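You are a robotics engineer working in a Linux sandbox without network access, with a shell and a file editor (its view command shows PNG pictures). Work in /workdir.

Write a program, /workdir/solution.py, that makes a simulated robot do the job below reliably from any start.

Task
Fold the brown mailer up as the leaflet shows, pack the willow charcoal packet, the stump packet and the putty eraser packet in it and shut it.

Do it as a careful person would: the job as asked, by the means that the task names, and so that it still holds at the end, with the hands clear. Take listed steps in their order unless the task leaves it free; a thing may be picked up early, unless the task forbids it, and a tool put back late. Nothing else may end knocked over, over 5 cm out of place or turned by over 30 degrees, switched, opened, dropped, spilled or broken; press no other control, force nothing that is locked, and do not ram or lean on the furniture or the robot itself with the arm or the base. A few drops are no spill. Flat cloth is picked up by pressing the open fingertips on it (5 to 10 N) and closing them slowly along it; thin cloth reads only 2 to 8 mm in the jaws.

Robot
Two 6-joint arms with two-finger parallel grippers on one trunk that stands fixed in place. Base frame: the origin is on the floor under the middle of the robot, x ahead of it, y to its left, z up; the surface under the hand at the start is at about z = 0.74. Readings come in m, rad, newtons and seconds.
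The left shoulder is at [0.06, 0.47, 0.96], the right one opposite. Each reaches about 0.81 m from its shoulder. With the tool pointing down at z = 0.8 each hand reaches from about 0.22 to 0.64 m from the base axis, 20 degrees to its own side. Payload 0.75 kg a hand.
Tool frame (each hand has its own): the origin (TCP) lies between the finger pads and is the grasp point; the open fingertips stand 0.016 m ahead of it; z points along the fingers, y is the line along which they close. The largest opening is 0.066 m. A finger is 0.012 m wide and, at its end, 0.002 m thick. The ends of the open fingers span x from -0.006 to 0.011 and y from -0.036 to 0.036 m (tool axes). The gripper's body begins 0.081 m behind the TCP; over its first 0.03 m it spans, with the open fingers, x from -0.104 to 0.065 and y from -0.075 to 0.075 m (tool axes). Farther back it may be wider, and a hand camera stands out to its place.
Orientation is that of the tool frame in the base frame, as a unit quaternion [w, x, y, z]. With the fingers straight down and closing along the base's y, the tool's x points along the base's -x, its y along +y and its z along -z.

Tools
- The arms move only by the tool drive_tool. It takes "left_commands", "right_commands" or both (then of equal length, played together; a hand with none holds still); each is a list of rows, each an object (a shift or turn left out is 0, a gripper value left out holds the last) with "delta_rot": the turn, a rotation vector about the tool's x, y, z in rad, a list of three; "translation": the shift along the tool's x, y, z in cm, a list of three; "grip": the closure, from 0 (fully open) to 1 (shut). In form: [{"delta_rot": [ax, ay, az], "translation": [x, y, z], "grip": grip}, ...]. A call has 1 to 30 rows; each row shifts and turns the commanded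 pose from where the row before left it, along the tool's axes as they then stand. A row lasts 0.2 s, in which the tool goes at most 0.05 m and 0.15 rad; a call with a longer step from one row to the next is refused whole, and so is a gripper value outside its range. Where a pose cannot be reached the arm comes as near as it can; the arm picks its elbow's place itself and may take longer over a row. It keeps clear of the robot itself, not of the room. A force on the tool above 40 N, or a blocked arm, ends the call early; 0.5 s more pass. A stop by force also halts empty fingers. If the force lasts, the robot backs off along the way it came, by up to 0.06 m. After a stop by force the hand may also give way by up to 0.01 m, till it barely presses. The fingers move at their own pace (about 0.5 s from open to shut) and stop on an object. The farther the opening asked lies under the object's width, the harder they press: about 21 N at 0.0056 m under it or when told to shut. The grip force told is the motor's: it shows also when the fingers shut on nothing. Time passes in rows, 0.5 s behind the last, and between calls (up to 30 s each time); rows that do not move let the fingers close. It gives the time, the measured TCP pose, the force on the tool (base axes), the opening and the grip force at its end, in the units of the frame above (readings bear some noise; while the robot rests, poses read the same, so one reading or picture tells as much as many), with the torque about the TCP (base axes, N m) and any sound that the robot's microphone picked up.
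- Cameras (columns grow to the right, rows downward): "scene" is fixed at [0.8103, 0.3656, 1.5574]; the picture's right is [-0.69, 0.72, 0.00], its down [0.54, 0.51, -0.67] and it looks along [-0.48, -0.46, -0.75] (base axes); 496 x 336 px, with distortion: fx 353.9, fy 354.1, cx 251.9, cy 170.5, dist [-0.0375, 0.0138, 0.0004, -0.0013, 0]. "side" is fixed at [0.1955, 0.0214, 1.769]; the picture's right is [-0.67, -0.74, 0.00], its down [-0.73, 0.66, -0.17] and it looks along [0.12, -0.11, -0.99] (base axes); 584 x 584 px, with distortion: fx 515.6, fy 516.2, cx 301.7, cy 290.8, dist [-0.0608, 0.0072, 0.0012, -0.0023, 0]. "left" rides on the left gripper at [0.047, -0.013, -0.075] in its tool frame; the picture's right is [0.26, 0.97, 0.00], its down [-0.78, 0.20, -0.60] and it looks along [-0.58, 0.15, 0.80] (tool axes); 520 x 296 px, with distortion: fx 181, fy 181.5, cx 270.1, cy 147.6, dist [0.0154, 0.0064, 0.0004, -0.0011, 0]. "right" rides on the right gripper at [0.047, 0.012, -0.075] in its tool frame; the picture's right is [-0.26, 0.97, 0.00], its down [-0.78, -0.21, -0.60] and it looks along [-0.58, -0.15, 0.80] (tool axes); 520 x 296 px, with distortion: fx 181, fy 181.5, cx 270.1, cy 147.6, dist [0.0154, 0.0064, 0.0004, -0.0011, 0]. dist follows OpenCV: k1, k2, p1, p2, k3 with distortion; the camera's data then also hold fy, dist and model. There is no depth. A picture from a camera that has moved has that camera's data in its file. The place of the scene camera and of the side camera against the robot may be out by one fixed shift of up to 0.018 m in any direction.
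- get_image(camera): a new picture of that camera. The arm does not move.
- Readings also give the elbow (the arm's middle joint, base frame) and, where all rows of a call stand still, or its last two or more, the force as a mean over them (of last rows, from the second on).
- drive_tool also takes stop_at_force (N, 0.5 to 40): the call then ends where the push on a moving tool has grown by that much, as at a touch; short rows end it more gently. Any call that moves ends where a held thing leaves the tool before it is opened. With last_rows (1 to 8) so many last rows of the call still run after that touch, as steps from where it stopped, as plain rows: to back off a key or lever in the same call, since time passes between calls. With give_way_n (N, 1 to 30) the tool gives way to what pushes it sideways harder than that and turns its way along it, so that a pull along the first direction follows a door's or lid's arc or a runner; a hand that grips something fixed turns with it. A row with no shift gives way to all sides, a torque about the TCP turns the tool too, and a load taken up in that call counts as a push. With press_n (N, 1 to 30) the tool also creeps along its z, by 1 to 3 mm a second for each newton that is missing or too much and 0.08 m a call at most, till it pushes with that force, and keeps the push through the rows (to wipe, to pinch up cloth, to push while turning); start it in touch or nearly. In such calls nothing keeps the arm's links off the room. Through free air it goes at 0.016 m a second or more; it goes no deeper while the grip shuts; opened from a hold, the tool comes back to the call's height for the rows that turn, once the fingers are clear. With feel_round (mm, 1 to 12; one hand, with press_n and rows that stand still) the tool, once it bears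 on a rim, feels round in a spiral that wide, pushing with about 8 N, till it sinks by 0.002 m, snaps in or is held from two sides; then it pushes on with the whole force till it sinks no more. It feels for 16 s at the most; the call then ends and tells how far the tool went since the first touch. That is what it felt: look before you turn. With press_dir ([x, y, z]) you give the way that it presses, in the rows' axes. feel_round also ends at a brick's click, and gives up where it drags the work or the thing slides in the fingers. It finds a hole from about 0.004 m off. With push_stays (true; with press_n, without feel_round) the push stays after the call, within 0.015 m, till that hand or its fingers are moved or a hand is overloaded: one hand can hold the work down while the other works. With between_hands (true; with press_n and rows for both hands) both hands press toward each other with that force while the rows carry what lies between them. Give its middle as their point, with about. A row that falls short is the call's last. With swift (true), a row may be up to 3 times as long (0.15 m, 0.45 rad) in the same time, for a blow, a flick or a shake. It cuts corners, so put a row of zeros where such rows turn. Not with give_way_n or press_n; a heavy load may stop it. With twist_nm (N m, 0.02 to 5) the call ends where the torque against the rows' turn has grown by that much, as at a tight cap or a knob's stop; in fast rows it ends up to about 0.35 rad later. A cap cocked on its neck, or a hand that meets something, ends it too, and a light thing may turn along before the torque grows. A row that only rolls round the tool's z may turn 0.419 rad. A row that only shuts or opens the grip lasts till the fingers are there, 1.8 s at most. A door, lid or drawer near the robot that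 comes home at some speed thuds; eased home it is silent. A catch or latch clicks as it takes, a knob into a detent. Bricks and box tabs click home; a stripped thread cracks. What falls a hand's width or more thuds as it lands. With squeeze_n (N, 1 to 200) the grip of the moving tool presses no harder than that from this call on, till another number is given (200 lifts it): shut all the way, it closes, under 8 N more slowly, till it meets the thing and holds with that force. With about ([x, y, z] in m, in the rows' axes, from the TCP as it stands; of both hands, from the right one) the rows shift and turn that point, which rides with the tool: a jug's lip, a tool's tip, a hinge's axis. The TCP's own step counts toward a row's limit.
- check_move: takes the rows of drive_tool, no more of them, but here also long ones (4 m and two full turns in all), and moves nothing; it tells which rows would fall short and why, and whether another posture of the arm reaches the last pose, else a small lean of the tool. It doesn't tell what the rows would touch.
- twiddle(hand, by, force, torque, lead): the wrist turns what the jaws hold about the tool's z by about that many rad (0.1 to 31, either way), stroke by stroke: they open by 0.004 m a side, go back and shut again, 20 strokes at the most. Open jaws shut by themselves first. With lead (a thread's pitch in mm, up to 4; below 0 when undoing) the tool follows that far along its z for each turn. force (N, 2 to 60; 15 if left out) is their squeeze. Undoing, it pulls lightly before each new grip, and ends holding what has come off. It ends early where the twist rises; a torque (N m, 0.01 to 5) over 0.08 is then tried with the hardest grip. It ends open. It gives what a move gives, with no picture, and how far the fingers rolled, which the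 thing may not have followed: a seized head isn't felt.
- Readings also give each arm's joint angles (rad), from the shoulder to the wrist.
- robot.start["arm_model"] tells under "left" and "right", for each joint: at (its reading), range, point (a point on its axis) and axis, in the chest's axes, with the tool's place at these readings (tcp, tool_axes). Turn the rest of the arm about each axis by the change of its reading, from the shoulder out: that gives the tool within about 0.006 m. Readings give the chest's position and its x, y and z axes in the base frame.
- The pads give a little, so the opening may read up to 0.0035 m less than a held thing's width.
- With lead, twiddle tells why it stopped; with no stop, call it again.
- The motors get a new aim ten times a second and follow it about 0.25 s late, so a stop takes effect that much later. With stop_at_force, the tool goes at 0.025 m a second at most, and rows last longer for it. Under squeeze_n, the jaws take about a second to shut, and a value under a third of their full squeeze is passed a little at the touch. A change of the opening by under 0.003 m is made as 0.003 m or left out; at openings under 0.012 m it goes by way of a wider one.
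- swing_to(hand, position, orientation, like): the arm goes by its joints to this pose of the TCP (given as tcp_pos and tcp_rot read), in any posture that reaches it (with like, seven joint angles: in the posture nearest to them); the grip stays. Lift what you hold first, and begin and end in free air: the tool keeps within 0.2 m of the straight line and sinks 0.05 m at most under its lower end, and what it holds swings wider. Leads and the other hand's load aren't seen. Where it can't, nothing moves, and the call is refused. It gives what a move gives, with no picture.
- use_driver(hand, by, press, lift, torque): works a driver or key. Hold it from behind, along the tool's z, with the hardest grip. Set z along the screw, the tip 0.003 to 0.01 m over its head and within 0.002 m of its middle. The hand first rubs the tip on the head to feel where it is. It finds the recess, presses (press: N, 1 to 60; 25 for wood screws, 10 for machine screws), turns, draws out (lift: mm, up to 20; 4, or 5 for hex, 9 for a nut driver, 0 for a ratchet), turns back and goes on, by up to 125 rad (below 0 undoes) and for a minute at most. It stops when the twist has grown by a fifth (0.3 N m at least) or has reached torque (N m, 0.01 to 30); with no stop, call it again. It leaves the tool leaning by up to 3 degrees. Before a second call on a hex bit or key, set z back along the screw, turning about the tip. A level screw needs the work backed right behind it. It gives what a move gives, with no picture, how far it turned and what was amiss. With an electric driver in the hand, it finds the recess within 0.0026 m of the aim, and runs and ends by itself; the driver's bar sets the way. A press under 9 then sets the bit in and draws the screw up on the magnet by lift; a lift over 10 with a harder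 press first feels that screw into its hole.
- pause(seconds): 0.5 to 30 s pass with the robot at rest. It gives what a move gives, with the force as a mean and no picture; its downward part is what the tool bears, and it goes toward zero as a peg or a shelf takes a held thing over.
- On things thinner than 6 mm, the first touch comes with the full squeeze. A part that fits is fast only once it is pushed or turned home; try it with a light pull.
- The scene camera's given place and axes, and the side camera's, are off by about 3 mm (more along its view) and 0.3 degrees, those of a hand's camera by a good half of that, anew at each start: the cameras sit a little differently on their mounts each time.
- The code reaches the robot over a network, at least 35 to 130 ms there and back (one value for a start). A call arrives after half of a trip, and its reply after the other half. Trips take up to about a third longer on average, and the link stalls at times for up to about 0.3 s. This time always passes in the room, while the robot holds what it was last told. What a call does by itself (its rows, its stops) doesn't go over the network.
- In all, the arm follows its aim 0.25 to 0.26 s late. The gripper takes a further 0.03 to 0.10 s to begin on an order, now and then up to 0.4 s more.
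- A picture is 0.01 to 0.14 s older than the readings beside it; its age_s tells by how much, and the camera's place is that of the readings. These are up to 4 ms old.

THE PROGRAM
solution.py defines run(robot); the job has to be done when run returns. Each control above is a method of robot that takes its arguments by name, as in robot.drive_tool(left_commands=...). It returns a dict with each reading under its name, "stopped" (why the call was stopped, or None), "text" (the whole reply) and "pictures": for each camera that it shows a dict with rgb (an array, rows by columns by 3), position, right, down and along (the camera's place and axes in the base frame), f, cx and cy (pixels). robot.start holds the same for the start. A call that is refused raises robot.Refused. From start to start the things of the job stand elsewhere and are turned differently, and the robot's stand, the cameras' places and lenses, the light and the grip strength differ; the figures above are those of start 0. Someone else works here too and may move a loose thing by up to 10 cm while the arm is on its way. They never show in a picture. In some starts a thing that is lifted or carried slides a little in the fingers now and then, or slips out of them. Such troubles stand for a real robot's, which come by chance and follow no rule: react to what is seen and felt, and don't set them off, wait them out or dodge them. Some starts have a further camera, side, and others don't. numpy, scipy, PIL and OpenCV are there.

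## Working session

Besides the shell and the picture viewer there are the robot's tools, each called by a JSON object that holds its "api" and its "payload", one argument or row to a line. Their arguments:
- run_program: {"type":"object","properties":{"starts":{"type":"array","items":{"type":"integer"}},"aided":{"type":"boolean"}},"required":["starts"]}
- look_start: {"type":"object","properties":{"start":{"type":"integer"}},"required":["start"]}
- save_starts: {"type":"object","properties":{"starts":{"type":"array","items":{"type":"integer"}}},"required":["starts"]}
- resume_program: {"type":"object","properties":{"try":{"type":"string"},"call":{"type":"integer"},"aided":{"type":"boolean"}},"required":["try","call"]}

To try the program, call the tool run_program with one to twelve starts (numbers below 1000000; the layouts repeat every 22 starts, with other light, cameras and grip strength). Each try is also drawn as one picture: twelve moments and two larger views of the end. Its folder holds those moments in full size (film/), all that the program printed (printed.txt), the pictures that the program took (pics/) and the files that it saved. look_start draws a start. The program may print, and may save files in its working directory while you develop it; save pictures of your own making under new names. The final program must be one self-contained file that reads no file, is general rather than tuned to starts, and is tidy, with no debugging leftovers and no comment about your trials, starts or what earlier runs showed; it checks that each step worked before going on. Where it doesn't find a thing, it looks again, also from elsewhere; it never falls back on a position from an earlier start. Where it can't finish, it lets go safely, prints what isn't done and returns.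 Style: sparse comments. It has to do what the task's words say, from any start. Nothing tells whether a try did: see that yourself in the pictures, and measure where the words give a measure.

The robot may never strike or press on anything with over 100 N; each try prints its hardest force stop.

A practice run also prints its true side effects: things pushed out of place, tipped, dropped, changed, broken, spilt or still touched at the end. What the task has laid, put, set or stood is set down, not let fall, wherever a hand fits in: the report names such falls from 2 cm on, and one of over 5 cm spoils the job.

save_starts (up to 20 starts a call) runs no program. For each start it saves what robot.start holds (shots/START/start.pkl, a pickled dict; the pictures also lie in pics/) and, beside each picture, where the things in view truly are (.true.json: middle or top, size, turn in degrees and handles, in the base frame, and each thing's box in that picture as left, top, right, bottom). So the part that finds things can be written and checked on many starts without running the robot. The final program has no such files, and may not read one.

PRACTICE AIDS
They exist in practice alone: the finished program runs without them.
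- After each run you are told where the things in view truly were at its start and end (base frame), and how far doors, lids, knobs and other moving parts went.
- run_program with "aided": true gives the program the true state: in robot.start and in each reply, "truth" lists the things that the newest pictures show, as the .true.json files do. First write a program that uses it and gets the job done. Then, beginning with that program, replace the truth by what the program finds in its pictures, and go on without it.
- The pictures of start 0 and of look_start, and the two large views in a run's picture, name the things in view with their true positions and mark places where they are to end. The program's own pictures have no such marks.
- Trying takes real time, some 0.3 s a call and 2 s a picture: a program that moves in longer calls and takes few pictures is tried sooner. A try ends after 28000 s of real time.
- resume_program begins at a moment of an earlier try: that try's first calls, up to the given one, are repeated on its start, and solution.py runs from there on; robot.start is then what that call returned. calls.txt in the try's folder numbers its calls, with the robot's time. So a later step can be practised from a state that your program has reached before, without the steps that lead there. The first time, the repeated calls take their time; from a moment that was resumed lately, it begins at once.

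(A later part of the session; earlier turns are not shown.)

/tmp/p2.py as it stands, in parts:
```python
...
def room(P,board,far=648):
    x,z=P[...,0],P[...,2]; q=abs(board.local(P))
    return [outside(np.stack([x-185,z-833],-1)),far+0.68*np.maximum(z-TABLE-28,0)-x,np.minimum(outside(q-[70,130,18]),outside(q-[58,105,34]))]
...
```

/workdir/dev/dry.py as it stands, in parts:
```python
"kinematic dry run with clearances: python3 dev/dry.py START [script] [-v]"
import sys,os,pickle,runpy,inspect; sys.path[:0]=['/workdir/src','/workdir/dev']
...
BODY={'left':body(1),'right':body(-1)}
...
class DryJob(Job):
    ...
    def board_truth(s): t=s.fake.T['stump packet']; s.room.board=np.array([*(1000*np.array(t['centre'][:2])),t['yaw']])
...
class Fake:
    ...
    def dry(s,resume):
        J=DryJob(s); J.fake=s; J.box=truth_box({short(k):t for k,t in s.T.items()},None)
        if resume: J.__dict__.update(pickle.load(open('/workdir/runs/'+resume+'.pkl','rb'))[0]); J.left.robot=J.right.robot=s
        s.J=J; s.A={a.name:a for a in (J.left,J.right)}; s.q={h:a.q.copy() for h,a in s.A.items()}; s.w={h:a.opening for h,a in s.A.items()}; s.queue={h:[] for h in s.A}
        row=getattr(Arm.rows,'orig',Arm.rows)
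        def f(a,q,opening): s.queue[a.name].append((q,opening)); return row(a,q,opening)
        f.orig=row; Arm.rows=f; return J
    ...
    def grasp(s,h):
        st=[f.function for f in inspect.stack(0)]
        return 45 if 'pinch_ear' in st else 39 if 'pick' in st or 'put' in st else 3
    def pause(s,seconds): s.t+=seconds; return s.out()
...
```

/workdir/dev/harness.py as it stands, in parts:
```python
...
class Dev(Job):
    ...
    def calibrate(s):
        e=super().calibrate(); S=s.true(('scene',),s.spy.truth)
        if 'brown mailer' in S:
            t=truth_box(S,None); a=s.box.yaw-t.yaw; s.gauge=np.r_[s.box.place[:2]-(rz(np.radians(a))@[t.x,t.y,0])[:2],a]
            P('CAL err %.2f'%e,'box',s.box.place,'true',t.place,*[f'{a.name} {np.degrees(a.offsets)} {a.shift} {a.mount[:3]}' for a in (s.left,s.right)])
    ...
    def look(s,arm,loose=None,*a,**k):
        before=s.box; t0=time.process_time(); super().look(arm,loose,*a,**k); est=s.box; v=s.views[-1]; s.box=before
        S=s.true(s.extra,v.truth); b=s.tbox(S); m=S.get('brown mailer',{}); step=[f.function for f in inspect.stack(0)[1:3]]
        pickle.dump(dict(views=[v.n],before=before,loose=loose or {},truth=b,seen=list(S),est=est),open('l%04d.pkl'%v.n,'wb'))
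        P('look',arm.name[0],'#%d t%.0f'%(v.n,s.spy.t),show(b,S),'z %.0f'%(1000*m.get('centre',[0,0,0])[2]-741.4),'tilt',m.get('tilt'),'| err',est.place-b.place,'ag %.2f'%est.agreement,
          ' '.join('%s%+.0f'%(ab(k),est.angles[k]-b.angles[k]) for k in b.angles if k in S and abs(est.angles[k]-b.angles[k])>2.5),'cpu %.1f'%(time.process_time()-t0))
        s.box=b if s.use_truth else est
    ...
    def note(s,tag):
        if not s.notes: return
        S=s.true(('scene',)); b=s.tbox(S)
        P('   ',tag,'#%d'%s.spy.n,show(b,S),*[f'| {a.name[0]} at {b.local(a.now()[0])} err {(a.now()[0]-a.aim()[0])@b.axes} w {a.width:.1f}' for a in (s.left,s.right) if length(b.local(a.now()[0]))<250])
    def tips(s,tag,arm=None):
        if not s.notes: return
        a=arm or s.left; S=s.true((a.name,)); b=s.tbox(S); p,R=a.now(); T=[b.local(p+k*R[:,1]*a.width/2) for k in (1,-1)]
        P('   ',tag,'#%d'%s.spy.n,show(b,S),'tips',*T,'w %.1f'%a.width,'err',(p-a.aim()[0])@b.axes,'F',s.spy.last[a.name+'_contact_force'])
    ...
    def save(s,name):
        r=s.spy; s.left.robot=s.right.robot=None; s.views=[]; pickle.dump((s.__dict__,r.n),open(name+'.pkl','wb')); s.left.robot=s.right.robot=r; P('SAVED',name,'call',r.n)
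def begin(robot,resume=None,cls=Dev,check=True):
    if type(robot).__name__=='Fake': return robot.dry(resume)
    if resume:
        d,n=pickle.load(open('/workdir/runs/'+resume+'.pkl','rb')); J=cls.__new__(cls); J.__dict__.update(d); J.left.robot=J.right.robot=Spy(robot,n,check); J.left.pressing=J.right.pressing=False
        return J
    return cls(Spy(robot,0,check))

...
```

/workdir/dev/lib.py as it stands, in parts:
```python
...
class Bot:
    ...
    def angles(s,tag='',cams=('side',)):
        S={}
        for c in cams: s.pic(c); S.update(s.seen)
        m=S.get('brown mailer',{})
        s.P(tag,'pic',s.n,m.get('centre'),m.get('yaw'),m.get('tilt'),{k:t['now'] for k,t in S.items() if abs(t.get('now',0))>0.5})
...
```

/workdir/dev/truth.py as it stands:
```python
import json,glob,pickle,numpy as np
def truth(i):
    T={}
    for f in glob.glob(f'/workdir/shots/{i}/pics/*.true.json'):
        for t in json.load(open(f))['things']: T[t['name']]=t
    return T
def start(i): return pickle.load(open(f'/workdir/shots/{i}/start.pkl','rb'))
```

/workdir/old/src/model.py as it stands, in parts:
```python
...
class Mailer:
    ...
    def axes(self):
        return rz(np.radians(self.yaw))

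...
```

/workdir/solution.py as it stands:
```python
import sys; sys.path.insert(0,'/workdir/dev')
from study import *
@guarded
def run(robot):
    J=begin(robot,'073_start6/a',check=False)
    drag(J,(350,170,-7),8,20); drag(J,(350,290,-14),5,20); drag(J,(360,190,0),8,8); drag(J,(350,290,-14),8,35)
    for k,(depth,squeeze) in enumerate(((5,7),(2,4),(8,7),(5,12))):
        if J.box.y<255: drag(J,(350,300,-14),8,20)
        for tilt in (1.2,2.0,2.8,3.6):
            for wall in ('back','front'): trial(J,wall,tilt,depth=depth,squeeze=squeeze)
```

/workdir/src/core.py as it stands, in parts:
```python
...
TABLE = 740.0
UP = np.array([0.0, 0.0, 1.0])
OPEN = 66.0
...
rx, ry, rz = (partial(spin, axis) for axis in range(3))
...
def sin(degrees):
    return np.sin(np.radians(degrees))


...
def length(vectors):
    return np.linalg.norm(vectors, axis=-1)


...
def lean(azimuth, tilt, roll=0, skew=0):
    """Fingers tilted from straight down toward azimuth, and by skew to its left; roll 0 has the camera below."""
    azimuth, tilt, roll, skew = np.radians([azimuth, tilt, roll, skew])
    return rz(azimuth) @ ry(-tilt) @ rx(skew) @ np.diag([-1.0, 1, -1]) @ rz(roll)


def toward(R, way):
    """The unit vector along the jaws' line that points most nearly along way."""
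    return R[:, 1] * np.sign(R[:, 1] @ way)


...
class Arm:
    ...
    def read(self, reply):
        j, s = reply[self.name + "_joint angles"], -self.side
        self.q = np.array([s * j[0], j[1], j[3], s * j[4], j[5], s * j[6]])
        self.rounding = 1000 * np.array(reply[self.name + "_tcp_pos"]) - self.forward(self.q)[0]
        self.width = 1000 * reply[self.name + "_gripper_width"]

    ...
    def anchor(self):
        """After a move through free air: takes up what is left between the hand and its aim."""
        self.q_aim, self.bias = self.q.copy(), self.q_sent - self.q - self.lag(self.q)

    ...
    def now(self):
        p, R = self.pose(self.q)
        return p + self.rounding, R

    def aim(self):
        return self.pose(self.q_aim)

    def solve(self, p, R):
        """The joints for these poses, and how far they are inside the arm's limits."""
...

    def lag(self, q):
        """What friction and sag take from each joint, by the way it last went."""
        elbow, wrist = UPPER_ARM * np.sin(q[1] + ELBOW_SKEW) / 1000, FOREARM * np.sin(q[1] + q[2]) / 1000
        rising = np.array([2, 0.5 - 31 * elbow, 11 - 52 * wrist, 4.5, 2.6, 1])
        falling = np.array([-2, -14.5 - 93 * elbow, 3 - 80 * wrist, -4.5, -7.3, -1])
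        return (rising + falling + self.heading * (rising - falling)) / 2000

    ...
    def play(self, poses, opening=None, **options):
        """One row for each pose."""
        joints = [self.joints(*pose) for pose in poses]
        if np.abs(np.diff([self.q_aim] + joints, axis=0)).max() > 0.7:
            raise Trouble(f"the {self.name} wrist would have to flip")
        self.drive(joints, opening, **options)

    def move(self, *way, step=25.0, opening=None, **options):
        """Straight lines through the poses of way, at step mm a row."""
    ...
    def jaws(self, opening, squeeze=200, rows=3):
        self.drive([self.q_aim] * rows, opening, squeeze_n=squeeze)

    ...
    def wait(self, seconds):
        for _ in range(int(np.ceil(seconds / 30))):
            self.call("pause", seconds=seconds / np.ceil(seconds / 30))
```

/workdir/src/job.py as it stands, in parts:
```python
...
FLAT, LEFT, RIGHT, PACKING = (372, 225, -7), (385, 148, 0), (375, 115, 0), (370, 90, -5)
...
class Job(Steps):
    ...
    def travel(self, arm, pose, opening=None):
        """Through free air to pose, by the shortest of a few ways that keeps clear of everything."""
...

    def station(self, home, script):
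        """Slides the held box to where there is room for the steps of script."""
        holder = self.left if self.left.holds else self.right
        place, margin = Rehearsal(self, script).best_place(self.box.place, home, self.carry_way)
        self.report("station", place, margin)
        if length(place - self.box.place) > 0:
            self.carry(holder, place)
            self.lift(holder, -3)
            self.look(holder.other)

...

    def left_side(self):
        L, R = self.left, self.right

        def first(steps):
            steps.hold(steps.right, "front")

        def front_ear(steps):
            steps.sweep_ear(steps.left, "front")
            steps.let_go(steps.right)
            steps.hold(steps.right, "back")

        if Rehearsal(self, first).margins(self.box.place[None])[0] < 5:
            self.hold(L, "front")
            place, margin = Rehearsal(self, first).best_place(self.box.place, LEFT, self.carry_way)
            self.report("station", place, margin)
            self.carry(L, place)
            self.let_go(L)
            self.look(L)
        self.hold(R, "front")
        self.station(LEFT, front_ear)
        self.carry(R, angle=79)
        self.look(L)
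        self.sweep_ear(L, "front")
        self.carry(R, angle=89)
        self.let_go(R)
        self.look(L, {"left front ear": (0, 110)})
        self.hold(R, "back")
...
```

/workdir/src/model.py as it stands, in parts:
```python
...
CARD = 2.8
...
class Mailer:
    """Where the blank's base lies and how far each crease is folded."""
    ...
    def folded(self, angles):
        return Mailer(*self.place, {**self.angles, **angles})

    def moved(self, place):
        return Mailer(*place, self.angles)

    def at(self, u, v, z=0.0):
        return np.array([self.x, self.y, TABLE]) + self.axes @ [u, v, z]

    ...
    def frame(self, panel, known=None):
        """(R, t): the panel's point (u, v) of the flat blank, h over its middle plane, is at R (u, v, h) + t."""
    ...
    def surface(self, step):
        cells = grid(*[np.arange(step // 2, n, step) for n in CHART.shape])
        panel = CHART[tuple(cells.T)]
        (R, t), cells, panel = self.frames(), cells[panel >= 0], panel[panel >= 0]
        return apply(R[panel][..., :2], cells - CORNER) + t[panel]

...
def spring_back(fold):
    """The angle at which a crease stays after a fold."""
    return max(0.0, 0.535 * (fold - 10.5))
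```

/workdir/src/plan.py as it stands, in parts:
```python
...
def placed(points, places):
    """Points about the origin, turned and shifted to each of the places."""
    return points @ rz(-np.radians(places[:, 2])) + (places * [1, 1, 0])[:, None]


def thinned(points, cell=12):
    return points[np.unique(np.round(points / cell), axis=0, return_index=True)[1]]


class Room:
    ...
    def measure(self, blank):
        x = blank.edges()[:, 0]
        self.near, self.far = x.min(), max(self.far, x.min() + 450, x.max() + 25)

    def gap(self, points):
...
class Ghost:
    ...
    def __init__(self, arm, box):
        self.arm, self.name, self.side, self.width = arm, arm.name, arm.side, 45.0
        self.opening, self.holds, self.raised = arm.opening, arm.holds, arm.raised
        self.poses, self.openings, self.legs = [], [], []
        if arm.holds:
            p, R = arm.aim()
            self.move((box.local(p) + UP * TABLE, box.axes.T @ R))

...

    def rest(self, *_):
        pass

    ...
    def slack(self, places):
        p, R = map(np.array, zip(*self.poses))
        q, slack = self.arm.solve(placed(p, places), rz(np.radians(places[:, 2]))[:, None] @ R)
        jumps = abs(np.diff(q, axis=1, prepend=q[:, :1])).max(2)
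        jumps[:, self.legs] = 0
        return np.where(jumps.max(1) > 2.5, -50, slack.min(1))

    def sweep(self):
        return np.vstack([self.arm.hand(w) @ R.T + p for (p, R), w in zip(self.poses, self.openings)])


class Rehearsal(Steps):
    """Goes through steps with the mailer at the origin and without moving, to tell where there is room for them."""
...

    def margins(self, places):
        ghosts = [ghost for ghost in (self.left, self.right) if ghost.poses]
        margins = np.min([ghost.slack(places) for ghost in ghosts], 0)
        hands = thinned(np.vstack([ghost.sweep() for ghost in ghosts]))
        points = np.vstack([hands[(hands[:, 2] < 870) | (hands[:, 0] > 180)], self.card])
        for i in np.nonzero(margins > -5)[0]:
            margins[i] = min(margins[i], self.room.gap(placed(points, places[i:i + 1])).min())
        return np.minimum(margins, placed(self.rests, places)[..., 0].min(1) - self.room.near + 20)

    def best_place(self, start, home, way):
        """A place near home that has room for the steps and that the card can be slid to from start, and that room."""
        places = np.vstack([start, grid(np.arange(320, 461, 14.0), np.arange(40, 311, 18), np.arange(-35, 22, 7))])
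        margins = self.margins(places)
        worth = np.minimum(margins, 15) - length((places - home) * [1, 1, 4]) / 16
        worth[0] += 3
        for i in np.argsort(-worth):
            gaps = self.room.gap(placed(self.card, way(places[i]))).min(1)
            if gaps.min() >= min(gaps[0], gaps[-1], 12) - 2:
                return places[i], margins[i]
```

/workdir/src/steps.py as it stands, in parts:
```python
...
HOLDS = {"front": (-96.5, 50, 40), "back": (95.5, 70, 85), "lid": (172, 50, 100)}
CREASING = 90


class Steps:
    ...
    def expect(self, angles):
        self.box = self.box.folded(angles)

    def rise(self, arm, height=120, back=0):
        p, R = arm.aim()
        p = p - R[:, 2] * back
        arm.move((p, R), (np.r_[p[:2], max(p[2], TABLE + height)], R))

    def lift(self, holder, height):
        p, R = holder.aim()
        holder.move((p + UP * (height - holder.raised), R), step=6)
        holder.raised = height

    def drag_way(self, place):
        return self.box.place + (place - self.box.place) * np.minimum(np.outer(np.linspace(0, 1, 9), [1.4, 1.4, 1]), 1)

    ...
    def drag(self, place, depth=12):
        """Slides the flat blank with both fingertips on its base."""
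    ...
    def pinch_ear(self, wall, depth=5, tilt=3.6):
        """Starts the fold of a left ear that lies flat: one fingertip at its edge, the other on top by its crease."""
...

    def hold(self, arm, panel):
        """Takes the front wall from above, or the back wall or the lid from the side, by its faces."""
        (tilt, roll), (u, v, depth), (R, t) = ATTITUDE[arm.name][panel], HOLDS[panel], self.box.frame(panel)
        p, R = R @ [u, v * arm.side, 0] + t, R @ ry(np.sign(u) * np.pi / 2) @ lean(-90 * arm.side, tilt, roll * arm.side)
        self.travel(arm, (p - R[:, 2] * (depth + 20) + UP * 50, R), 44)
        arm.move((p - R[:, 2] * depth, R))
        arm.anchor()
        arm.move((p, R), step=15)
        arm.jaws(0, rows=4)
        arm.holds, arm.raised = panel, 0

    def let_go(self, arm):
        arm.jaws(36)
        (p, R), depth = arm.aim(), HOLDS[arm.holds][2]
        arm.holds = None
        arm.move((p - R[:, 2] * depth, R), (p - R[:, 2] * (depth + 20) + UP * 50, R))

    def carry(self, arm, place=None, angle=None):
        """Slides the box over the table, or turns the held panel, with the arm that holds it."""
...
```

```bash
cd /workdir; cat $(ls -d runs/*_start* | tail -1)/log.txt | cut -c1-200
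```

```text
drag 8 20 want [ 30.8 131.7  -6.3] got [11.  70.1 -9.7] hand err [-2.2 -7.3  7.5] F [-0.3, 0.9, 17.7] [5.7, -9.8, 0.8] 
drag 5 20 want [ 19.7 181.6  -3.5] got [ 2.7 52.2 -5.2] hand err [ 6.6 -3.3  4. ] F [-3.1, 5.3, 14.0] [8.8, -7.4, -5.6] 
drag 8 8 want [27.  29.4 15.7] got [15.5 17.9 -0.6] hand err [ 0.6 -7.3  7.5] F [-13.3, 13.7, 25.8] [0.7, -4.6, 2.6] 
drag 8 35 want [  1.5 111.4   2.3] got [-0.4 57.  -2.9] hand err [ 4.1 -6.   6.9] F [-1.9, 2.5, 23.0] [6.9, -7.3, 1.6] 
drag 8 20 want [ 1.9 64.5  5.2] got [ 0.  42.7 -1.4] hand err [ 4.4 -6.6  7.2] F [-1.2, -0.5, 21.9] [7.5, -7.3, 1.4] 
b tilt 1.2 d 5 sq 7 rate 1.0 pre None | w 56.2 tilt 1.3 z 1.2 F 14 -> w 55.8 tilt -3.5 ear 0.8 | moved [-1.4  0.4] rest 0.8
  call 114 ['stopped in row 2 (left hand): the force on the tool passed its limit at 44 N (the readings are from after the stop); the commanded pose is now the measured one']
f tilt 1.2 d 5 sq 7 rate 1.0 pre None |  STOP | moved [-0.2  0.9] rest 0.0
b tilt 2.0 d 5 sq 7 rate 1.0 pre None | w 53.4 tilt 1.6 z 1.3 F 16 -> w 53.0 tilt -4.0 ear 7.4 | moved [-2.1 -0.9] rest 0.2
f tilt 2.0 d 5 sq 7 rate 1.0 pre None | w 54.2 tilt 2.3 z 1.2 F 26 -> w 53.8 tilt -3.8 ear 7.3 | moved [-1.   1.5] rest 0.2
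b tilt 2.8 d 5 sq 7 rate 1.0 pre None | w 53.4 tilt 2.9 z 1.3 F 14 -> w 53.0 tilt -3.0 ear 7.1 | moved [-1.9 -0.7] rest 0.3
f tilt 2.8 d 5 sq 7 rate 1.0 pre None | w 55.4 tilt 2.9 z 1.4 F 30 -> w 53.8 tilt -3.1 ear 6.5 | moved [-0.8 -0.5] rest 0.4
b tilt 3.6 d 5 sq 7 rate 1.0 pre None | w 41.0 tilt 3.7 z 1.3 F 10 -> w 25.4 tilt -3.2 ear 0.0 | moved [-0.7  0.9] rest 0.0
f tilt 3.6 d 5 sq 7 rate 1.0 pre None | w 44.9 tilt 3.5 z 1.8 F 29 -> w 44.9 tilt -3.3 ear 6.1 | moved [-0.3  3.3] rest 0.0
b tilt 1.2 d 2 sq 4 rate 1.0 pre None | w 52.3 tilt 0.9 z 1.3 F 9 -> w 40.6 tilt -3.8 ear 1.2 | moved [-1.1  1.9] rest 1.2
f tilt 1.2 d 2 sq 4 rate 1.0 pre None | w 56.9 tilt 1.3 z 1.5 F 18 -> w 56.6 tilt -3.7 ear 6.0 | moved [0.1 0.8] rest 0.5
b tilt 2.0 d 2 sq 4 rate 1.0 pre None | w 54.6 tilt 1.9 z 1.2 F 9 -> w 54.2 tilt -4.1 ear 8.2 | moved [-0.4 -0.1] rest 0.1
f tilt 2.0 d 2 sq 4 rate 1.0 pre None | w 54.6 tilt 2.2 z 1.5 F 16 -> w 54.2 tilt -3.8 ear 7.8 | moved [-0.4  0.8] rest 0.1
b tilt 2.8 d 2 sq 4 rate 1.0 pre None | w 51.5 tilt 2.6 z 1.2 F 8 -> w 48.8 tilt -3.4 ear 6.6 | moved [-0.1  0.5] rest 0.4
f tilt 2.8 d 2 sq 4 rate 1.0 pre None | w 55.4 tilt 2.9 z 1.4 F 9 -> w 55.0 tilt -3.3 ear 7.2 | moved [0.5 0.3] rest 0.2
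b tilt 3.6 d 2 sq 4 rate 1.0 pre None | w 16.8 tilt 3.7 z 1.2 F 5 -> w 0.0 tilt -3.2 ear 0.0 | moved [ 1.5 19.9] rest 0.0
f tilt 3.6 d 2 sq 4 rate 1.0 pre None | w 43.7 tilt 3.6 z 1.6 F 13 -> w 43.7 tilt -3.0 ear 6.4 | moved [-0.6  6.7] rest 0.0
drag 8 20 want [ 7.3 57.8  9. ] got [ 4.5 40.3 -0.9] hand err [ 4.4 -8.   7. ] F [-14.0, 12.7, 28.9] [6.9, -8.3, 5.8] 
b tilt 1.2 d 8 sq 7 rate 1.0 pre None | w 55.0 tilt 1.5 z 0.8 F 20 -> w 54.6 tilt -3.7 ear 6.0 | moved [-3.6 -1.9] rest 0.5
  call 280 ['stopped in row 3 (left hand): the force on the tool passed its limit at 45 N (the readings are from after the stop); the commanded pose is now the measured one']
f tilt 1.2 d 8 sq 7 rate 1.0 pre None |  STOP | moved [-0.   0.6] rest 0.1
b tilt 2.0 d 8 sq 7 rate 1.0 pre None | w 55.0 tilt 2.5 z 1.0 F 21 -> w 55.0 tilt -3.6 ear 7.6 | moved [-0.9 -0.4] rest 0.2
  call 297 ['stopped in row 3 (left hand): the force on the tool passed its limit at 42 N (the readings are from after the stop); the commanded pose is now the measured one']
f tilt 2.0 d 8 sq 7 rate 1.0 pre None |  STOP | moved [-0.   0.6] rest 0.1
b tilt 2.8 d 8 sq 7 rate 1.0 pre None | w 54.2 tilt 2.9 z 1.1 F 19 -> w 53.4 tilt -3.2 ear 7.2 | moved [-1.9 -0.9] rest 0.4
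  call 315 ['stopped in row 1 (left hand): the force on the tool passed its limit at 41 N (the readings are from after the stop); the commanded pose is now the measured one']
f tilt 2.8 d 8 sq 7 rate 1.0 pre None |  STOP | moved [-0.4 -2.4] rest 0.1
b tilt 3.6 d 8 sq 7 rate 1.0 pre None | w 46.0 tilt 3.4 z 1.2 F 15 -> w 46.0 tilt -3.3 ear 7.0 | moved [ 0.5 -0.8] rest 0.2
  call 332 ['stopped in row 3 (left hand): the force on the tool passed its limit at 52 N (the readings are from after the stop); the commanded pose is now the measured one']
f tilt 3.6 d 8 sq 7 rate 1.0 pre None |  STOP | moved [-0.1  0.1] rest 0.1
b tilt 1.2 d 5 sq 12 rate 1.0 pre None | w 55.4 tilt 1.5 z 0.9 F 17 -> w 55.0 tilt -3.5 ear 6.1 | moved [-0.  -0.1] rest 0.5
f tilt 1.2 d 5 sq 12 rate 1.0 pre None | w 55.0 tilt 0.9 z 1.7 F 24 -> w 54.2 tilt -4.0 ear 4.9 | moved [-0.4  0.8] rest 0.7
b tilt 2.0 d 5 sq 12 rate 1.0 pre None | w 54.2 tilt 2.0 z 1.1 F 14 -> w 53.8 tilt -4.1 ear 7.8 | moved [-2.4 -0.8] rest 0.2
f tilt 2.0 d 5 sq 12 rate 1.0 pre None | w 56.9 tilt 2.0 z 1.6 F 23 -> w 56.6 tilt -4.3 ear 8.1 | moved [-0.7  0.7] rest 0.1
b tilt 2.8 d 5 sq 12 rate 1.0 pre None | w 38.6 tilt 2.9 z 1.2 F 9 -> w 35.5 tilt -2.8 ear 2.9 | moved [1.1 2.1] rest 0.0
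f tilt 2.8 d 5 sq 12 rate 1.0 pre None | w 55.8 tilt 2.9 z 1.5 F 33 -> w 55.8 tilt -2.9 ear 7.0 | moved [-0.6 -1. ] rest 0.2
b tilt 3.6 d 5 sq 12 rate 1.0 pre None | w 43.3 tilt 3.5 z 1.3 F 13 -> w 43.3 tilt -3.3 ear 6.7 | moved [-0.1  4. ] rest 0.0
f tilt 3.6 d 5 sq 12 rate 1.0 pre None | w 44.9 tilt 3.3 z 1.4 F 22 -> w 44.9 tilt -3.1 ear 6.6 | moved [-0.1  2.2] rest 0.0
```

```bash
cd /workdir
cat > /tmp/f.py <<'E'
import sys; sys.path[:0]=['/workdir/src','/workdir/dev']
from dry import *
for i in range(22):
    F=Fake(i); J=F.dry(None); J.board_truth(); J.room.measure(J.box); o=[]
    for wall in ('back','front'):
        o.append(Rehearsal(J,lambda s:s.pinch_ear(wall)).margins(J.box.place[None])[0])
    u=80
    for skew in (-30,0,30):
      for a in (35,60):
        def script(s):
            R,t=s.box.folded({'left back ear':a}).frame('left back ear'); p,R=R@[u,109,0]+t,R@lean(-90-skew,90,-90)
            s.travel(s.left,(p+[0,35,90],R),36); s.left.move((p+[0,35,2],R),(p,R))
        o.append(Rehearsal(J,script).margins(J.box.place[None])[0])
    print(i,J.box.place.round(),np.round(o))
E
python3 /tmp/f.py
```

```text
0 [308. 128.   1.] [  7. -14.   7.   2.   7.   7.   7.   7.]
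1 [321. 181.  -3.] [17. -1. 17. 12. 17. 17. 17. 17.]
2 [344.  77.  39.] [-12. -25. -28. -50. -12. -12. -12. -12.]
3 [350. 108.   0.] [23. 21. 31.  2. 39. 31. 35. 37.]
4 [397. 272.  29.] [22. 12. 11. -3. 22. 22. 22. 22.]
5 [404. 217.  -2.] [39. 20. 45. 16. 47. 43. 11. 24.]
6 [311.  45.  -0.] [ -0. -11.  11.  -6.  11.  11.  11.  11.]
7 [399. 201.  22.] [ 24.  17.  17. -50.  24.  23.  24.  24.]
8 [353.  26. -38.] [ -34.    0.    0.    0.  -42.    0. -115. -102.]
9 [350. 115.  -1.] [26. 20. 36.  4. 44. 32. 33. 36.]
10 [347. 240.   3.] [29. 11. 37. 17. 37. 35. 29. 35.]
11 [404. 123.   5.] [ 1. 24. 34.  2. 35. 33. 26. 33.]
12 [353. 142.  -1.] [33. 19. 34.  7. 34. 33. 31. 34.]
13 [403. 254.   3.] [36. 17. 36. 18. 36. 36. 21. 27.]
14 [346. 265.  -7.] [31. 13. 37. 23. 37. 37. 19. 28.]
15 [351. 236. -33.] [ 12.  12.  12.  12.  12.  12. -47.  -5.]
16 [320.  79. -10.] [ 8. -1.  8.  6.  8.  8.  8.  8.]
17 [358.  82.   9.] [ 6. 19. 11. -4. 31. 23. 31. 31.]
18 [331. 278.  -7.] [22.  9. 22. 22. 22. 22. 20. 22.]
19 [404. 131.  13.] [ 10.  23.  19. -50.  28.  26.  28.  28.]
20 [447. 237.  12.] [27. 21. 27. 10. 27. 27. 24. 27.]
21 [397. 260.  26.] [23. 13. 15. -2. 23. 23. 23. 23.]
```

```bash
cd /workdir; python3 - <<'E'
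s=open('src/steps.py').read()
a=s.index("    def drag_way(self, place):"); b=s.index("    def hold(self, arm, panel):")
new='''    def drag(self, shift):
        """Slides the flat blank with both fingertips on its base."""
        arm, box = self.left, self.box
        p, R = box.at(-20, 40), box.lean(0, 0)
        depth = 3 * arm.softness(p)
        self.travel(arm, (p + UP * 70, R), OPEN)
        arm.move((p + UP * 12, R))
        arm.anchor()
        arm.move((p - UP * depth, R), step=3)
        arm.move((p - UP * depth + shift, R), step=10)
        self.box = box.moved(box.place + 0.7 * shift)
        self.rise(arm)

    def pinch_ear(self, wall, tilt=2.1):
        """Starts the fold of a left ear that lies flat: one fingertip at its edge, the other on top, just past its crease."""
        arm, box = self.left, self.box
        R, inward = box.lean(-90, tilt, -90), -box.axes[:, 1]
        p = box.at(76 if wall == "back" else -76, 107.5)
        depth = 0.5 + arm.softness(p)
        self.travel(arm, (p + UP * 50, R), 58)
        arm.pressing = True
        arm.move((p + UP * 25, R), (p + UP * 8, R), step=9)
        arm.anchor()
        arm.move((p + UP * 0.5, R), (p - UP * depth, R), step=3)
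        arm.jaws(0, squeeze=5, rows=1)
        self.tips("squeezed")
        width, tip = arm.width, arm.now()[0] + toward(R, inward) * arm.width / 2
        tip[2] = TABLE + CARD - 1 - depth

        def turned(a, lift=0):
            R = box.lean(-90, -a, -90)
            return tip + UP * lift - toward(R, inward) * width / 2, R

        arm.play([turned(a) for a in (*np.arange(1 - tilt, 5), 7, 10, *range(15, 56, 5))])
        self.tips("turned")
        arm.pressing = False
        arm.jaws(OPEN, rows=1)
        arm.move(turned(45, 16), turned(20, 45), turned(10, 80), step=15)
        self.expect({f"left {wall} ear": 27})

    def on_ear(self, wall, angle, ear_angle, u, skew, roll=-90):
        R, t = self.box.folded({wall: angle, f"left {wall} ear": ear_angle}).frame(f"left {wall} ear")
        g = 1 if wall == "back" else -1
        return R @ [g * u, 109, 0] + t, R @ lean(-90 - g * skew, 90, roll)

    def take_ear(self, wall, angle=42, grip=None):
        """Takes the wall's left ear by its faces, which brings it to angle."""
        arm, ear = self.left, f"left {wall} ear"
        p, R = self.on_ear(wall, self.box.angles[wall], angle, *(grip or LOW_GRIP[wall]))
        astride = p + toward(R, UP) * 36 * sin(self.box.angles[ear] - angle)
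        astride[2] = max(astride[2], TABLE + 12)
        self.travel(arm, (astride - R[:, 2] * 60 + UP * 15, R), 22)
        arm.move((astride - R[:, 2] * 42, R))
        arm.anchor()
        arm.move((astride, R), step=8)
        self.tips("astride")
        arm.jaws(0, rows=1)
        arm.move((p, R), step=3)
        arm.holds, arm.raised = ear, 0
        self.expect({ear: angle})
        self.note("ear held")

    def drop_ear(self):
        arm = self.left
        arm.jaws(30, rows=1)
        ear, arm.holds, (p, R) = arm.holds, None, arm.aim()
        p = p - toward(R, UP) * 5
        arm.move((p - R[:, 2] * 40, R), (p - R[:, 2] * 60 + self.box.axes[:, 1] * 50 + UP * 30, R))
        self.expect({ear: 25})

    def raise_wall(self, wall):
        """Turns the wall part of the way up by the ear that the left hand holds."""
        top = 84 if wall == "back" else 48
        way = np.r_[np.linspace(0, top, 13)[1:], np.linspace(top, spring_back(top), 7)[1:]]
        self.left.move(*[self.on_ear(wall, a, 42, *LOW_GRIP[wall]) for a in way], step=15)
        self.expect({wall: spring_back(top - 6)})
        self.drop_ear()

    def fold_wall(self, wall, dwell=0):
        """Lays the wall right over by its left ear, so that it springs back to upright."""
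        arm, ear, grip = self.left, f"left {wall} ear", HIGH_GRIP[wall]

        def bent(a):
            return np.interp(a, [0, 30, 60, 100, 155], [50, 40, 30, 0, -30])

        def grasp(a):
            p, R = self.on_ear(wall, a, bent(a), *grip)
            return p - UP * np.interp(a, [30, 90], [0, 1.5]), R

        start = self.box.angles[wall]
        self.take_ear(wall, bent(start), grip)
        arm.move(*[grasp(a) for a in np.linspace(start, 152, 24)[1:]], step=15)
        arm.wait(dwell)
        self.note("over")
        arm.move(*[grasp(a) for a in np.linspace(152, 90, 11)[1:]], step=15)
        arm.jaws(30, rows=1)
        arm.holds, (p, R) = None, arm.aim()
        arm.move((p - R[:, 2] * 40, R), (p - R[:, 2] * 60 + self.box.axes[:, 1] * 76, R))
        self.expect({wall: 85, ear: 0})

'''
s=s[:a]+new+s[b:]
s=s.replace('''CREASING = 90
''','''# Place along the blank, skew and roll of the grip on an ear, with its wall flat and with its wall raised.
LOW_GRIP = {"back": (80, 30), "front": (78, 0)}
HIGH_GRIP = {"back": (87, 39, 90), "front": (87, 42, -90)}
CREASING = 90
''')
open('src/steps.py','w').write(s)

s=open('src/core.py').read()
s=s.replace('''    def lag(self, q):''','''    def softness(self, p):
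        """By how far the hand has to aim into the table at p to press with about 5 N."""
        return (length((p - self.shoulder)[:2]) / 240) ** 2

    def lag(self, q):''')
open('src/core.py','w').write(s)

s=open('src/plan.py').read()
s=s.replace("self.arm, self.name, self.side, self.width = arm, arm.name, arm.side, 45.0","self.arm, self.name, self.side, self.width, self.softness = arm, arm.name, arm.side, 50.0, arm.softness")
s=s.replace("def best_place(self, start, home, way):","def best_place(self, start, home):")
s=s.replace("placed(self.card, way(places[i]))","placed(self.card, np.linspace(start, places[i], 9))")
s=s.replace('''    def margins(self, places):
        ghosts = [ghost for ghost in (self.left, self.right) if ghost.poses]
        margins = np.min([ghost.slack(places) for ghost in ghosts], 0)
        hands = thinned(np.vstack([ghost.sweep() for ghost in ghosts]))
        points = np.vstack([hands[(hands[:, 2] < 870) | (hands[:, 0] > 180)], self.card])
        for i in np.nonzero(margins > -5)[0]:
            margins[i] = min(margins[i], self.room.gap(placed(points, places[i:i + 1])).min())
        return np.minimum(margins, placed(self.rests, places)[..., 0].min(1) - self.room.near + 20)
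''','''    def margins(self, places, card=np.zeros((0, 3))):
        ghosts = [ghost for ghost in (self.left, self.right) if ghost.poses]
        margins = np.min([ghost.slack(places) for ghost in ghosts], 0)
        hands = thinned(np.vstack([ghost.sweep() for ghost in ghosts]))
        points = np.vstack([hands[(hands[:, 2] < 870) | (hands[:, 0] > 180)], card])
        for i in np.nonzero(margins > -5)[0]:
            margins[i] = min(margins[i], self.room.gap(placed(points, places[i:i + 1])).min())
        return margins
''')
s=s.replace("        margins = self.margins(places)\n","        margins = np.minimum(self.margins(places, self.card), placed(self.rests, places)[..., 0].min(1) - self.room.near + 20)\n")
open('src/plan.py','w').write(s)

s=open('src/job.py').read()
a=s.index("    def station(self, home, script):"); b=s.index("    def left_side(self):")
new='''    def room_for(self, script):
        return Rehearsal(self, script).margins(self.box.place[None])[0]

    def shift(self, home, script):
        """Slides the held box to where there is room for the steps of script; tells whether it moved."""
        place, margin = Rehearsal(self, script).best_place(self.box.place, home)
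        self.report("station", place, margin)
        moving = length(place - self.box.place) > 0
        if moving:
            self.carry(self.left if self.left.holds else self.right, place)
        return moving

    def station(self, home, script):
        holder = self.left if self.left.holds else self.right
        if self.shift(home, script):
            self.lift(holder, -3)
            self.look(holder.other)

    def report(self, *_):
        pass

    def start_ear(self, wall):
        if self.box.angles[f"left {wall} ear"] < 12:
            self.pinch_ear(wall)
            self.look(self.left, {f"left {wall} ear": (0, 45)}, target=(10, 60, 0))
        self.take_ear(wall)

    def walls(self):
        def room(wall):
            return self.room_for(lambda steps: (steps.pinch_ear(wall), steps.take_ear(wall), steps.drop_ear()))

        def back(steps):
            steps.raise_wall("back")
            steps.fold_wall("back")
            steps.pinch_ear("front")
            steps.take_ear("front")

        def front(steps):
            steps.raise_wall("front")
            steps.fold_wall("front")

        L = self.left
        for _ in range(4):
            self.report("room", room("back"), room("front"))
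            if max(room("back"), room("front")) > 4:
                break
            self.drag(np.r_[(FLAT - self.box.place)[:2] / 2, 0])
            self.look(L, target=(10, 60, 0))
        if room("back") < min(8, room("front")):
            self.start_ear("front")
            self.shift(FLAT, lambda steps: (steps.drop_ear(), steps.pinch_ear("back"), steps.take_ear("back")))
            self.drop_ear()
            self.look(L, {"left front ear": (0, 45)}, target=(10, 60, 0))
        for wall, script in (("back", back), ("front", front)):
            self.start_ear(wall)
            self.shift(FLAT, script)
            self.raise_wall(wall)
            self.look(L, {wall: (0, 60), f"left {wall} ear": (0, 50)})
            self.fold_wall(wall, 25 if wall == "front" else 0)
            self.look(L, {wall: (20, 100), f"left {wall} ear": (-30, 40)})

'''
s=s[:a]+new+s[b:]
old=s[s.index("        if Rehearsal(self, first)"):s.index("            self.let_go(L)\n            self.look(L)\n        self.hold(R")]
s=s.replace(old,'''        if self.room_for(first) < 5:
            self.hold(L, "front")
            self.shift(LEFT, first)
''')
open('src/job.py','w').write(s)
s=open('dev/dry.py').read()
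s=s.replace("return 45 if","return 54 if")
open('dev/dry.py','w').write(s)
E
cat > solution.py <<'E'
import sys; sys.path.insert(0,'/workdir/dev')
from harness import *
@guarded
def run(robot):
    J=begin(robot); J.calibrate(); J.board_truth(); J.save('a')
    J.walls(); J.save('b')
E
python3 dev/dry.py 0,2,6,8,11,15,16,17,20 -v
```

```text
start 0
23 -19 ; [348 220 -14] 15 ; [390 220 -14] 16
    144 walls/start_ear/take_ear | table -1 rail
    145 walls/shift/carry | table 5 rail; card>rail 1 [37. 27. 17.]
    146 walls/raise_wall | table -21 lump; card>lump 1 [-59. 103.  31.]
    148 walls/fold_wall | table 5 lump; card>cam 8 [-27. 106.  27.]
    time 244
start 2
6 -64 ; [348 220 -14] 15 ; [390 220 -14] 16
    144 walls/start_ear/take_ear | table -1 rail
    145 walls/shift/carry | table 5 rail; card>lump 3 [-0. -8. 17.]; card>rail 3 [26. 37. 17.]
    146 walls/raise_wall | table -21 lump; card>lump 1 [-59. 103.  31.]
    148 walls/fold_wall | table 5 lump; card>cam 8 [-27. 106.  27.]
    time 246
start 6
-41 -12 ; 7 9 ; [348 220  -7] 23 ; [348 220 -14] 15 ; [390 220 -14] 16
    139 walls/start_ear/take_ear | room 9 [194. 262. 832.]
    140 walls/shift/carry | card>rail 1 [-89.   3.  17.]
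    144 walls/start_ear/take_ear | table -1 rail
    145 walls/shift/carry | table 5 rail
    146 walls/raise_wall | table -21 lump; card>lump 1 [-59. 103.  31.]
    148 walls/fold_wall | table 5 lump; card>cam 8 [-27. 106.  27.]
    time 272
start 8
-146 33 ; [348 220  -7] 23 ; [348 220 -14] 15 ; [390 220 -14] 16
    144 walls/start_ear/take_ear | table -1 rail
    145 walls/shift/carry | table 5 rail
    146 walls/raise_wall | table -21 lump; card>lump 1 [-59. 103.  31.]
    148 walls/fold_wall | table 5 lump; card>cam 8 [-27. 106.  27.]
    time 253
start 11
-41 24 ; [376 220  -7] 17 ; [376 220  -7] 14 ; [390 220 -14] 16
    140 walls/shift/carry | card>rail 2 [-60.   6.  17.]
    144 walls/start_ear/take_ear | table -1 rail
    146 walls/raise_wall | table -21 lump; card>lump 1 [-59. 103.  31.]
    148 walls/fold_wall | table 5 lump; card>cam 8 [-27. 106.  27.]
    time 256
start 15
-63 21 ; [348 220  -7] 23 ; [348 220 -14] 15 ; [390 220 -14] 16
    144 walls/start_ear/take_ear | table -1 rail
    145 walls/shift/carry | table 5 rail
    146 walls/raise_wall | table -21 lump; card>lump 1 [-59. 103.  31.]
    148 walls/fold_wall | table 5 lump; card>cam 8 [-27. 106.  27.]
    time 255
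start 16
-9 -2 ; 16 17 ; [348 220 -14] 15 ; [390 220 -14] 16
    144 walls/start_ear/take_ear | table -1 rail
    145 walls/shift/carry | table 5 rail; card>rail 4 [85. 24. 17.]
    146 walls/raise_wall | table -21 lump; card>lump 1 [-59. 103.  31.]
    148 walls/fold_wall | table 5 lump; card>cam 8 [-27. 106.  27.]
    time 256
start 17
-35 3 ; 7 6 ; [390 220  -7] 15 ; [390 220 -14] 16
    144 walls/start_ear/take_ear | table -1 rail
    145 walls/shift/carry | table 5 rail; card>rail 5 [35. 35. 17.]
    146 walls/raise_wall | table -21 lump; card>lump 1 [-59. 103.  31.]
    148 walls/fold_wall | table 5 lump; card>cam 8 [-27. 106.  27.]
    time 256
start 20
7 22 ; [432 238   7] 17 ; [390 220  -7] 14 ; [390 220 -14] 16
    144 walls/start_ear/take_ear | table -1 rail
    145 walls/shift/carry | table 5 rail
    146 walls/raise_wall | table -21 lump; card>lump 1 [-59. 103.  31.]
    148 walls/fold_wall | table 5 lump; card>cam 8 [-27. 106.  27.]
    time 257
```

```bash
cd /workdir; cat > /tmp/f.py <<'E'
import sys; sys.path[:0]=['/workdir/src','/workdir/dev']
from dry import *
import steps as S
F=Fake(6); J=F.dry(None); J.board_truth(); J.room.measure(J.box)
r=Rehearsal(J,lambda s:(s.pinch_ear('back'),s.take_ear('back'),s.drop_ear())); g=r.left
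p,R=map(np.array,zip(*g.poses)); q,sl=J.left.solve(placed(p,J.box.place[None]),rz(np.radians(J.box.place[None,2]))[:,None]@R)
for k in (0,4,12,20,21,22,23,24,25,26,27,28,29): print(k,p[k]-[0,0,740],np.degrees(q[0,k]).round(),sl[0,k].round())
B,N=BODY['left']
for wall,tops in (('front',(42,46)),('back',(80,))):
  for skew in ((0,-10,-20,-30) if wall=='front' else (30,20,10,0)):
    for e in (42,46,50):
      o=[]
      for a in (0,)+tops:
        J.box=Mailer(380,220,-14).folded({'back':80} if wall=='front' else {})
        p,R=J.on_ear(wall,a,e,80,skew)
        if a==0: p[2]=TABLE+13
        b=B@R.T+p; m=J.box.folded({wall:a,f'left {wall} ear':e}); d=cKDTree(m.surface(4)).query(b)[0]
        o.append('a%d table %.0f %s card %.0f %s slack %.0f'%(a,b[:,2].min()-TABLE,N[b[:,2].argmin()],d.min(),N[d.argmin()],J.left.solve(p,R)[1]))
      print(wall,skew,e,' | '.join(o))
E
python3 /tmp/f.py
```

```text
0 [ 76.  107.5  50. ] [-43.  32.  94.  -2.  53. -42.] 46.0
4 [ 76.  107.5  -2.8] [-43.  39.  94.  -2.  46. -41.] 39.0
12 [ 76.  107.3   2.1] [-46.  42.  87.   6.  56. -49.] 49.0
20 [ 76.  100.2  16.7] [-55.  68.  42.  25. 107. -56.] 3.0
21 [76.  98.6 18.2] [-56.  75.  31.  28. 115. -53.] -17.0
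22 [76.  96.9 19.5] [-57.  83.  17.  33. 125. -49.] -41.0
23 [ 76.  100.2  32.7] [-55.  66.  43.  25. 108. -56.] 9.0
24 [ 76.  106.   52.6] [-50.  43.  75.  13.  78. -54.] 47.0
25 [ 76.  107.1  83.4] [-47.  35.  83.   7.  70. -50.] 55.0
26 [110.  147.7  61.8] [-17.  48.  82. -50.  82.  19.] 43.0
27 [101.  136.1  36.3] [-18.  51.  83. -51.  79.  21.] 46.0
28 [ 80.  109.1  12. ] [-22.  52.  85. -55.  74.  23.] 51.0
29 [ 80.  102.8  17.5] [-23.  52.  84. -55.  74.  22.] 51.0
front 0 42 a0 table 22 rail card 21 rail slack 49 | a42 table -8 lump card 2 lump slack 40 | a46 table -15 lump card 2 lump slack 37
front 0 46 a0 table 31 rail card 29 rail slack 46 | a42 table -2 lump card 7 lump slack 40 | a46 table -10 lump card 1 lump slack 37
front 0 50 a0 table 39 rail card 38 rail slack 42 | a42 table 3 lump card 5 rail slack 40 | a46 table -5 lump card 2 rail slack 36
front -10 42 a0 table 17 rail card 15 rail slack 56 | a42 table -29 lump card 1 lump slack 29 | a46 table -37 lump card 1 rail slack 26
front -10 46 a0 table 25 rail card 23 rail slack 53 | a42 table -24 lump card 2 lump slack 29 | a46 table -32 lump card 1 lump slack 26
front -10 50 a0 table 33 rail card 22 lump slack 50 | a42 table -20 lump card 1 rail slack 29 | a46 table -28 lump card 1 lump slack 26
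front -20 42 a0 table 9 rail card 8 rail slack 54 | a42 table -49 lump card 1 rail slack 19 | a46 table -56 lump card 0 lump slack 16
front -20 46 a0 table 17 rail card 11 lump slack 56 | a42 table -45 lump card 1 lump slack 19 | a46 table -52 lump card 1 lump slack 16
front -20 50 a0 table 24 rail card 10 lump slack 59 | a42 table -41 lump card 1 lump slack 19 | a46 table -49 lump card 1 lump slack 15
front -30 42 a0 table 0 rail card 2 rail slack 45 | a42 table -66 lump card 1 rail slack 9 | a46 table -73 lump card 1 rail slack 4
front -30 46 a0 table 7 rail card 2 lump slack 47 | a42 table -63 lump card 1 lump slack 9 | a46 table -70 lump card 1 rail slack 5
front -30 50 a0 table 14 rail card 2 lump slack 49 | a42 table -60 lump card 0 rail slack 9 | a46 table -68 lump card 1 lump slack 5
back 30 42 a0 table 0 rail card 34 lump slack 2 | a80 table 35 cam card 34 cam slack 30
back 30 46 a0 table 7 rail card 35 lump slack 7 | a80 table 36 cam card 35 cam slack 27
back 30 50 a0 table 14 rail card 37 lump slack 12 | a80 table 38 cam card 36 cam slack 24
back 20 42 a0 table 9 rail card 50 lump slack 28 | a80 table 17 cam card 15 cam slack 18
back 20 46 a0 table 17 rail card 51 lump slack 33 | a80 table 18 cam card 17 cam slack 15
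back 20 50 a0 table 24 rail card 53 lump slack 38 | a80 table 19 cam card 18 cam slack 12
back 10 42 a0 table 17 rail card 40 rail slack 47 | a80 table -1 cam card 1 cam slack 10
back 10 46 a0 table 25 rail card 45 rail slack 49 | a80 table -0 cam card 1 cam slack 7
back 10 50 a0 table 33 rail card 51 rail slack 51 | a80 table 1 cam card 1 cam slack 4
back 0 42 a0 table 22 rail card 26 rail slack 58 | a80 table -18 cam card 1 cam slack 4
back 0 46 a0 table 31 rail card 33 rail slack 57 | a80 table -17 cam card 1 cam slack 1
back 0 50 a0 table 39 rail card 41 rail slack 54 | a80 table -16 cam card 1 cam slack -1
```

```bash
cd /workdir; python3 - <<'E'
s=open('src/steps.py').read()
s=s.replace('''        arm.play([turned(a) for a in (*np.arange(1 - tilt, 5), 7, 10, *range(15, 56, 5))])
''','''        top = max(a for a in range(40, 56, 5) if a == 40 or arm.solve(*turned(a))[1] > 3)
        arm.play([turned(a) for a in (*np.arange(1 - tilt, 5), 7, *range(10, top + 1, 5))])
''')
s=s.replace('''        arm.move(turned(45, 16), turned(20, 45), turned(10, 80), step=15)
        self.expect({f"left {wall} ear": 27})''','''        arm.move(turned(top - 8, 16), turned(20, 45), turned(10, 80), step=15)
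        self.expect({f"left {wall} ear": spring_back(top + 6)})''')
s=s.replace("def on_ear(self, wall, angle, ear_angle, u, skew, roll=-90):","def on_ear(self, wall, angle, ear_angle, u, v, skew, roll):").replace("R @ [g * u, 109, 0] + t","R @ [g * u, v, 0] + t")
s=s.replace("angle=42, grip","angle=45, grip").replace("self.on_ear(wall, a, 42,","self.on_ear(wall, a, 45,").replace("TABLE + 12)\n        self.travel(arm, (astride","TABLE + 10.5)\n        self.travel(arm, (astride")
s=s.replace('''# Place along the blank, skew''','# Place (u, v), skew').replace('''LOW_GRIP = {"back": (80, 30), "front": (78, 0)}
HIGH_GRIP = {"back": (87, 39, 90), "front": (87, 42, -90)}''','''LOW_GRIP = {"back": (80, 113, 25, -90), "front": (78, 113, 10, -90)}
HIGH_GRIP = {"back": (87, 108, 39, 90), "front": (87, 108, 42, -90)}''')
s=s.replace('top = 84 if wall == "back" else 48','top = 84 if wall == "back" else 46')
open('src/steps.py','w').write(s)
s=open('src/plan.py').read()
s=s.replace('''    def rest(self, *_):''','''    def solve(self, *_):
        return None, 0

    def rest(self, *_):''')
open('src/plan.py','w').write(s)
E
python3 dev/dry.py 0,2,6,8,11,15,16,17,20 -v
```

```text
start 0
31 -19 ; [348 256 -21] 15 ; [348 256 -21] 21
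    145 walls/shift/carry | card>rail 2 [49.  8. 21.]
    146 walls/raise_wall | card>rail 7 [-56. 105.  34.]
    148 walls/fold_wall | table 5 lump; card>cam 7 [-26. 106.  27.]
    time 243
start 2
27 -71 ; [348 256 -21] 15 ; [348 256 -21] 21
    145 walls/shift/carry | card>lump 2 [ 15. -30.  21.]
    146 walls/raise_wall | card>rail 7 [-56. 105.  34.]
    148 walls/fold_wall | table 5 lump; card>cam 7 [-26. 106.  27.]
    time 245
start 6
18 -27 ; [348 256 -21] 15 ; [348 256 -21] 21
    144 walls/start_ear/take_ear | table 8 rail
    145 walls/shift/carry | card>rail 1 [80. -3. 21.]
    146 walls/raise_wall | card>rail 7 [-56. 105.  34.]
    148 walls/fold_wall | table 5 lump; card>cam 7 [-26. 106.  27.]
    time 242
start 8
-126 37 ; [348 220  -7] 24 ; [348 256 -21] 15 ; [348 256 -21] 21
    146 walls/raise_wall | card>rail 7 [-56. 105.  34.]
    148 walls/fold_wall | table 5 lump; card>cam 7 [-26. 106.  27.]
    time 253
start 11
18 18 ; [390 220 -14] 15 ; [390 220 -14] 14
    144 walls/start_ear/take_ear | table 9 rail
    146 walls/raise_wall | card>rail 7 [-56. 105.  34.]
    148 walls/fold_wall | table 5 lump; card>cam 7 [-26. 106.  27.]
    time 239
start 15
-45 21 ; [348 220  -7] 24 ; [348 256 -21] 15 ; [348 256 -21] 21
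    146 walls/raise_wall | card>rail 7 [-56. 105.  34.]
    148 walls/fold_wall | table 5 lump; card>cam 7 [-26. 106.  27.]
    time 255
start 16
30 1 ; [348 256 -21] 15 ; [348 256 -21] 21
    144 walls/start_ear/take_ear | table 10 rail
    145 walls/shift/carry | card>rail 3 [91. -3. 21.]
    146 walls/raise_wall | card>rail 7 [-56. 105.  34.]
    148 walls/fold_wall | table 5 lump; card>cam 7 [-26. 106.  27.]
    time 243
start 17
23 -11 ; [390 220 -14] 15 ; [390 220 -14] 14
    144 walls/start_ear/take_ear | table 9 rail
    145 walls/shift/carry | card>rail 1 [44. 10. 21.]
    146 walls/raise_wall | card>rail 7 [-56. 105.  34.]
    148 walls/fold_wall | table 5 lump; card>cam 7 [-26. 106.  27.]
    time 241
start 20
30 22 ; [390 220 -14] 15 ; [390 220 -14] 14
    146 walls/raise_wall | card>rail 7 [-56. 105.  34.]
    148 walls/fold_wall | table 5 lump; card>cam 7 [-26. 106.  27.]
    time 239
```

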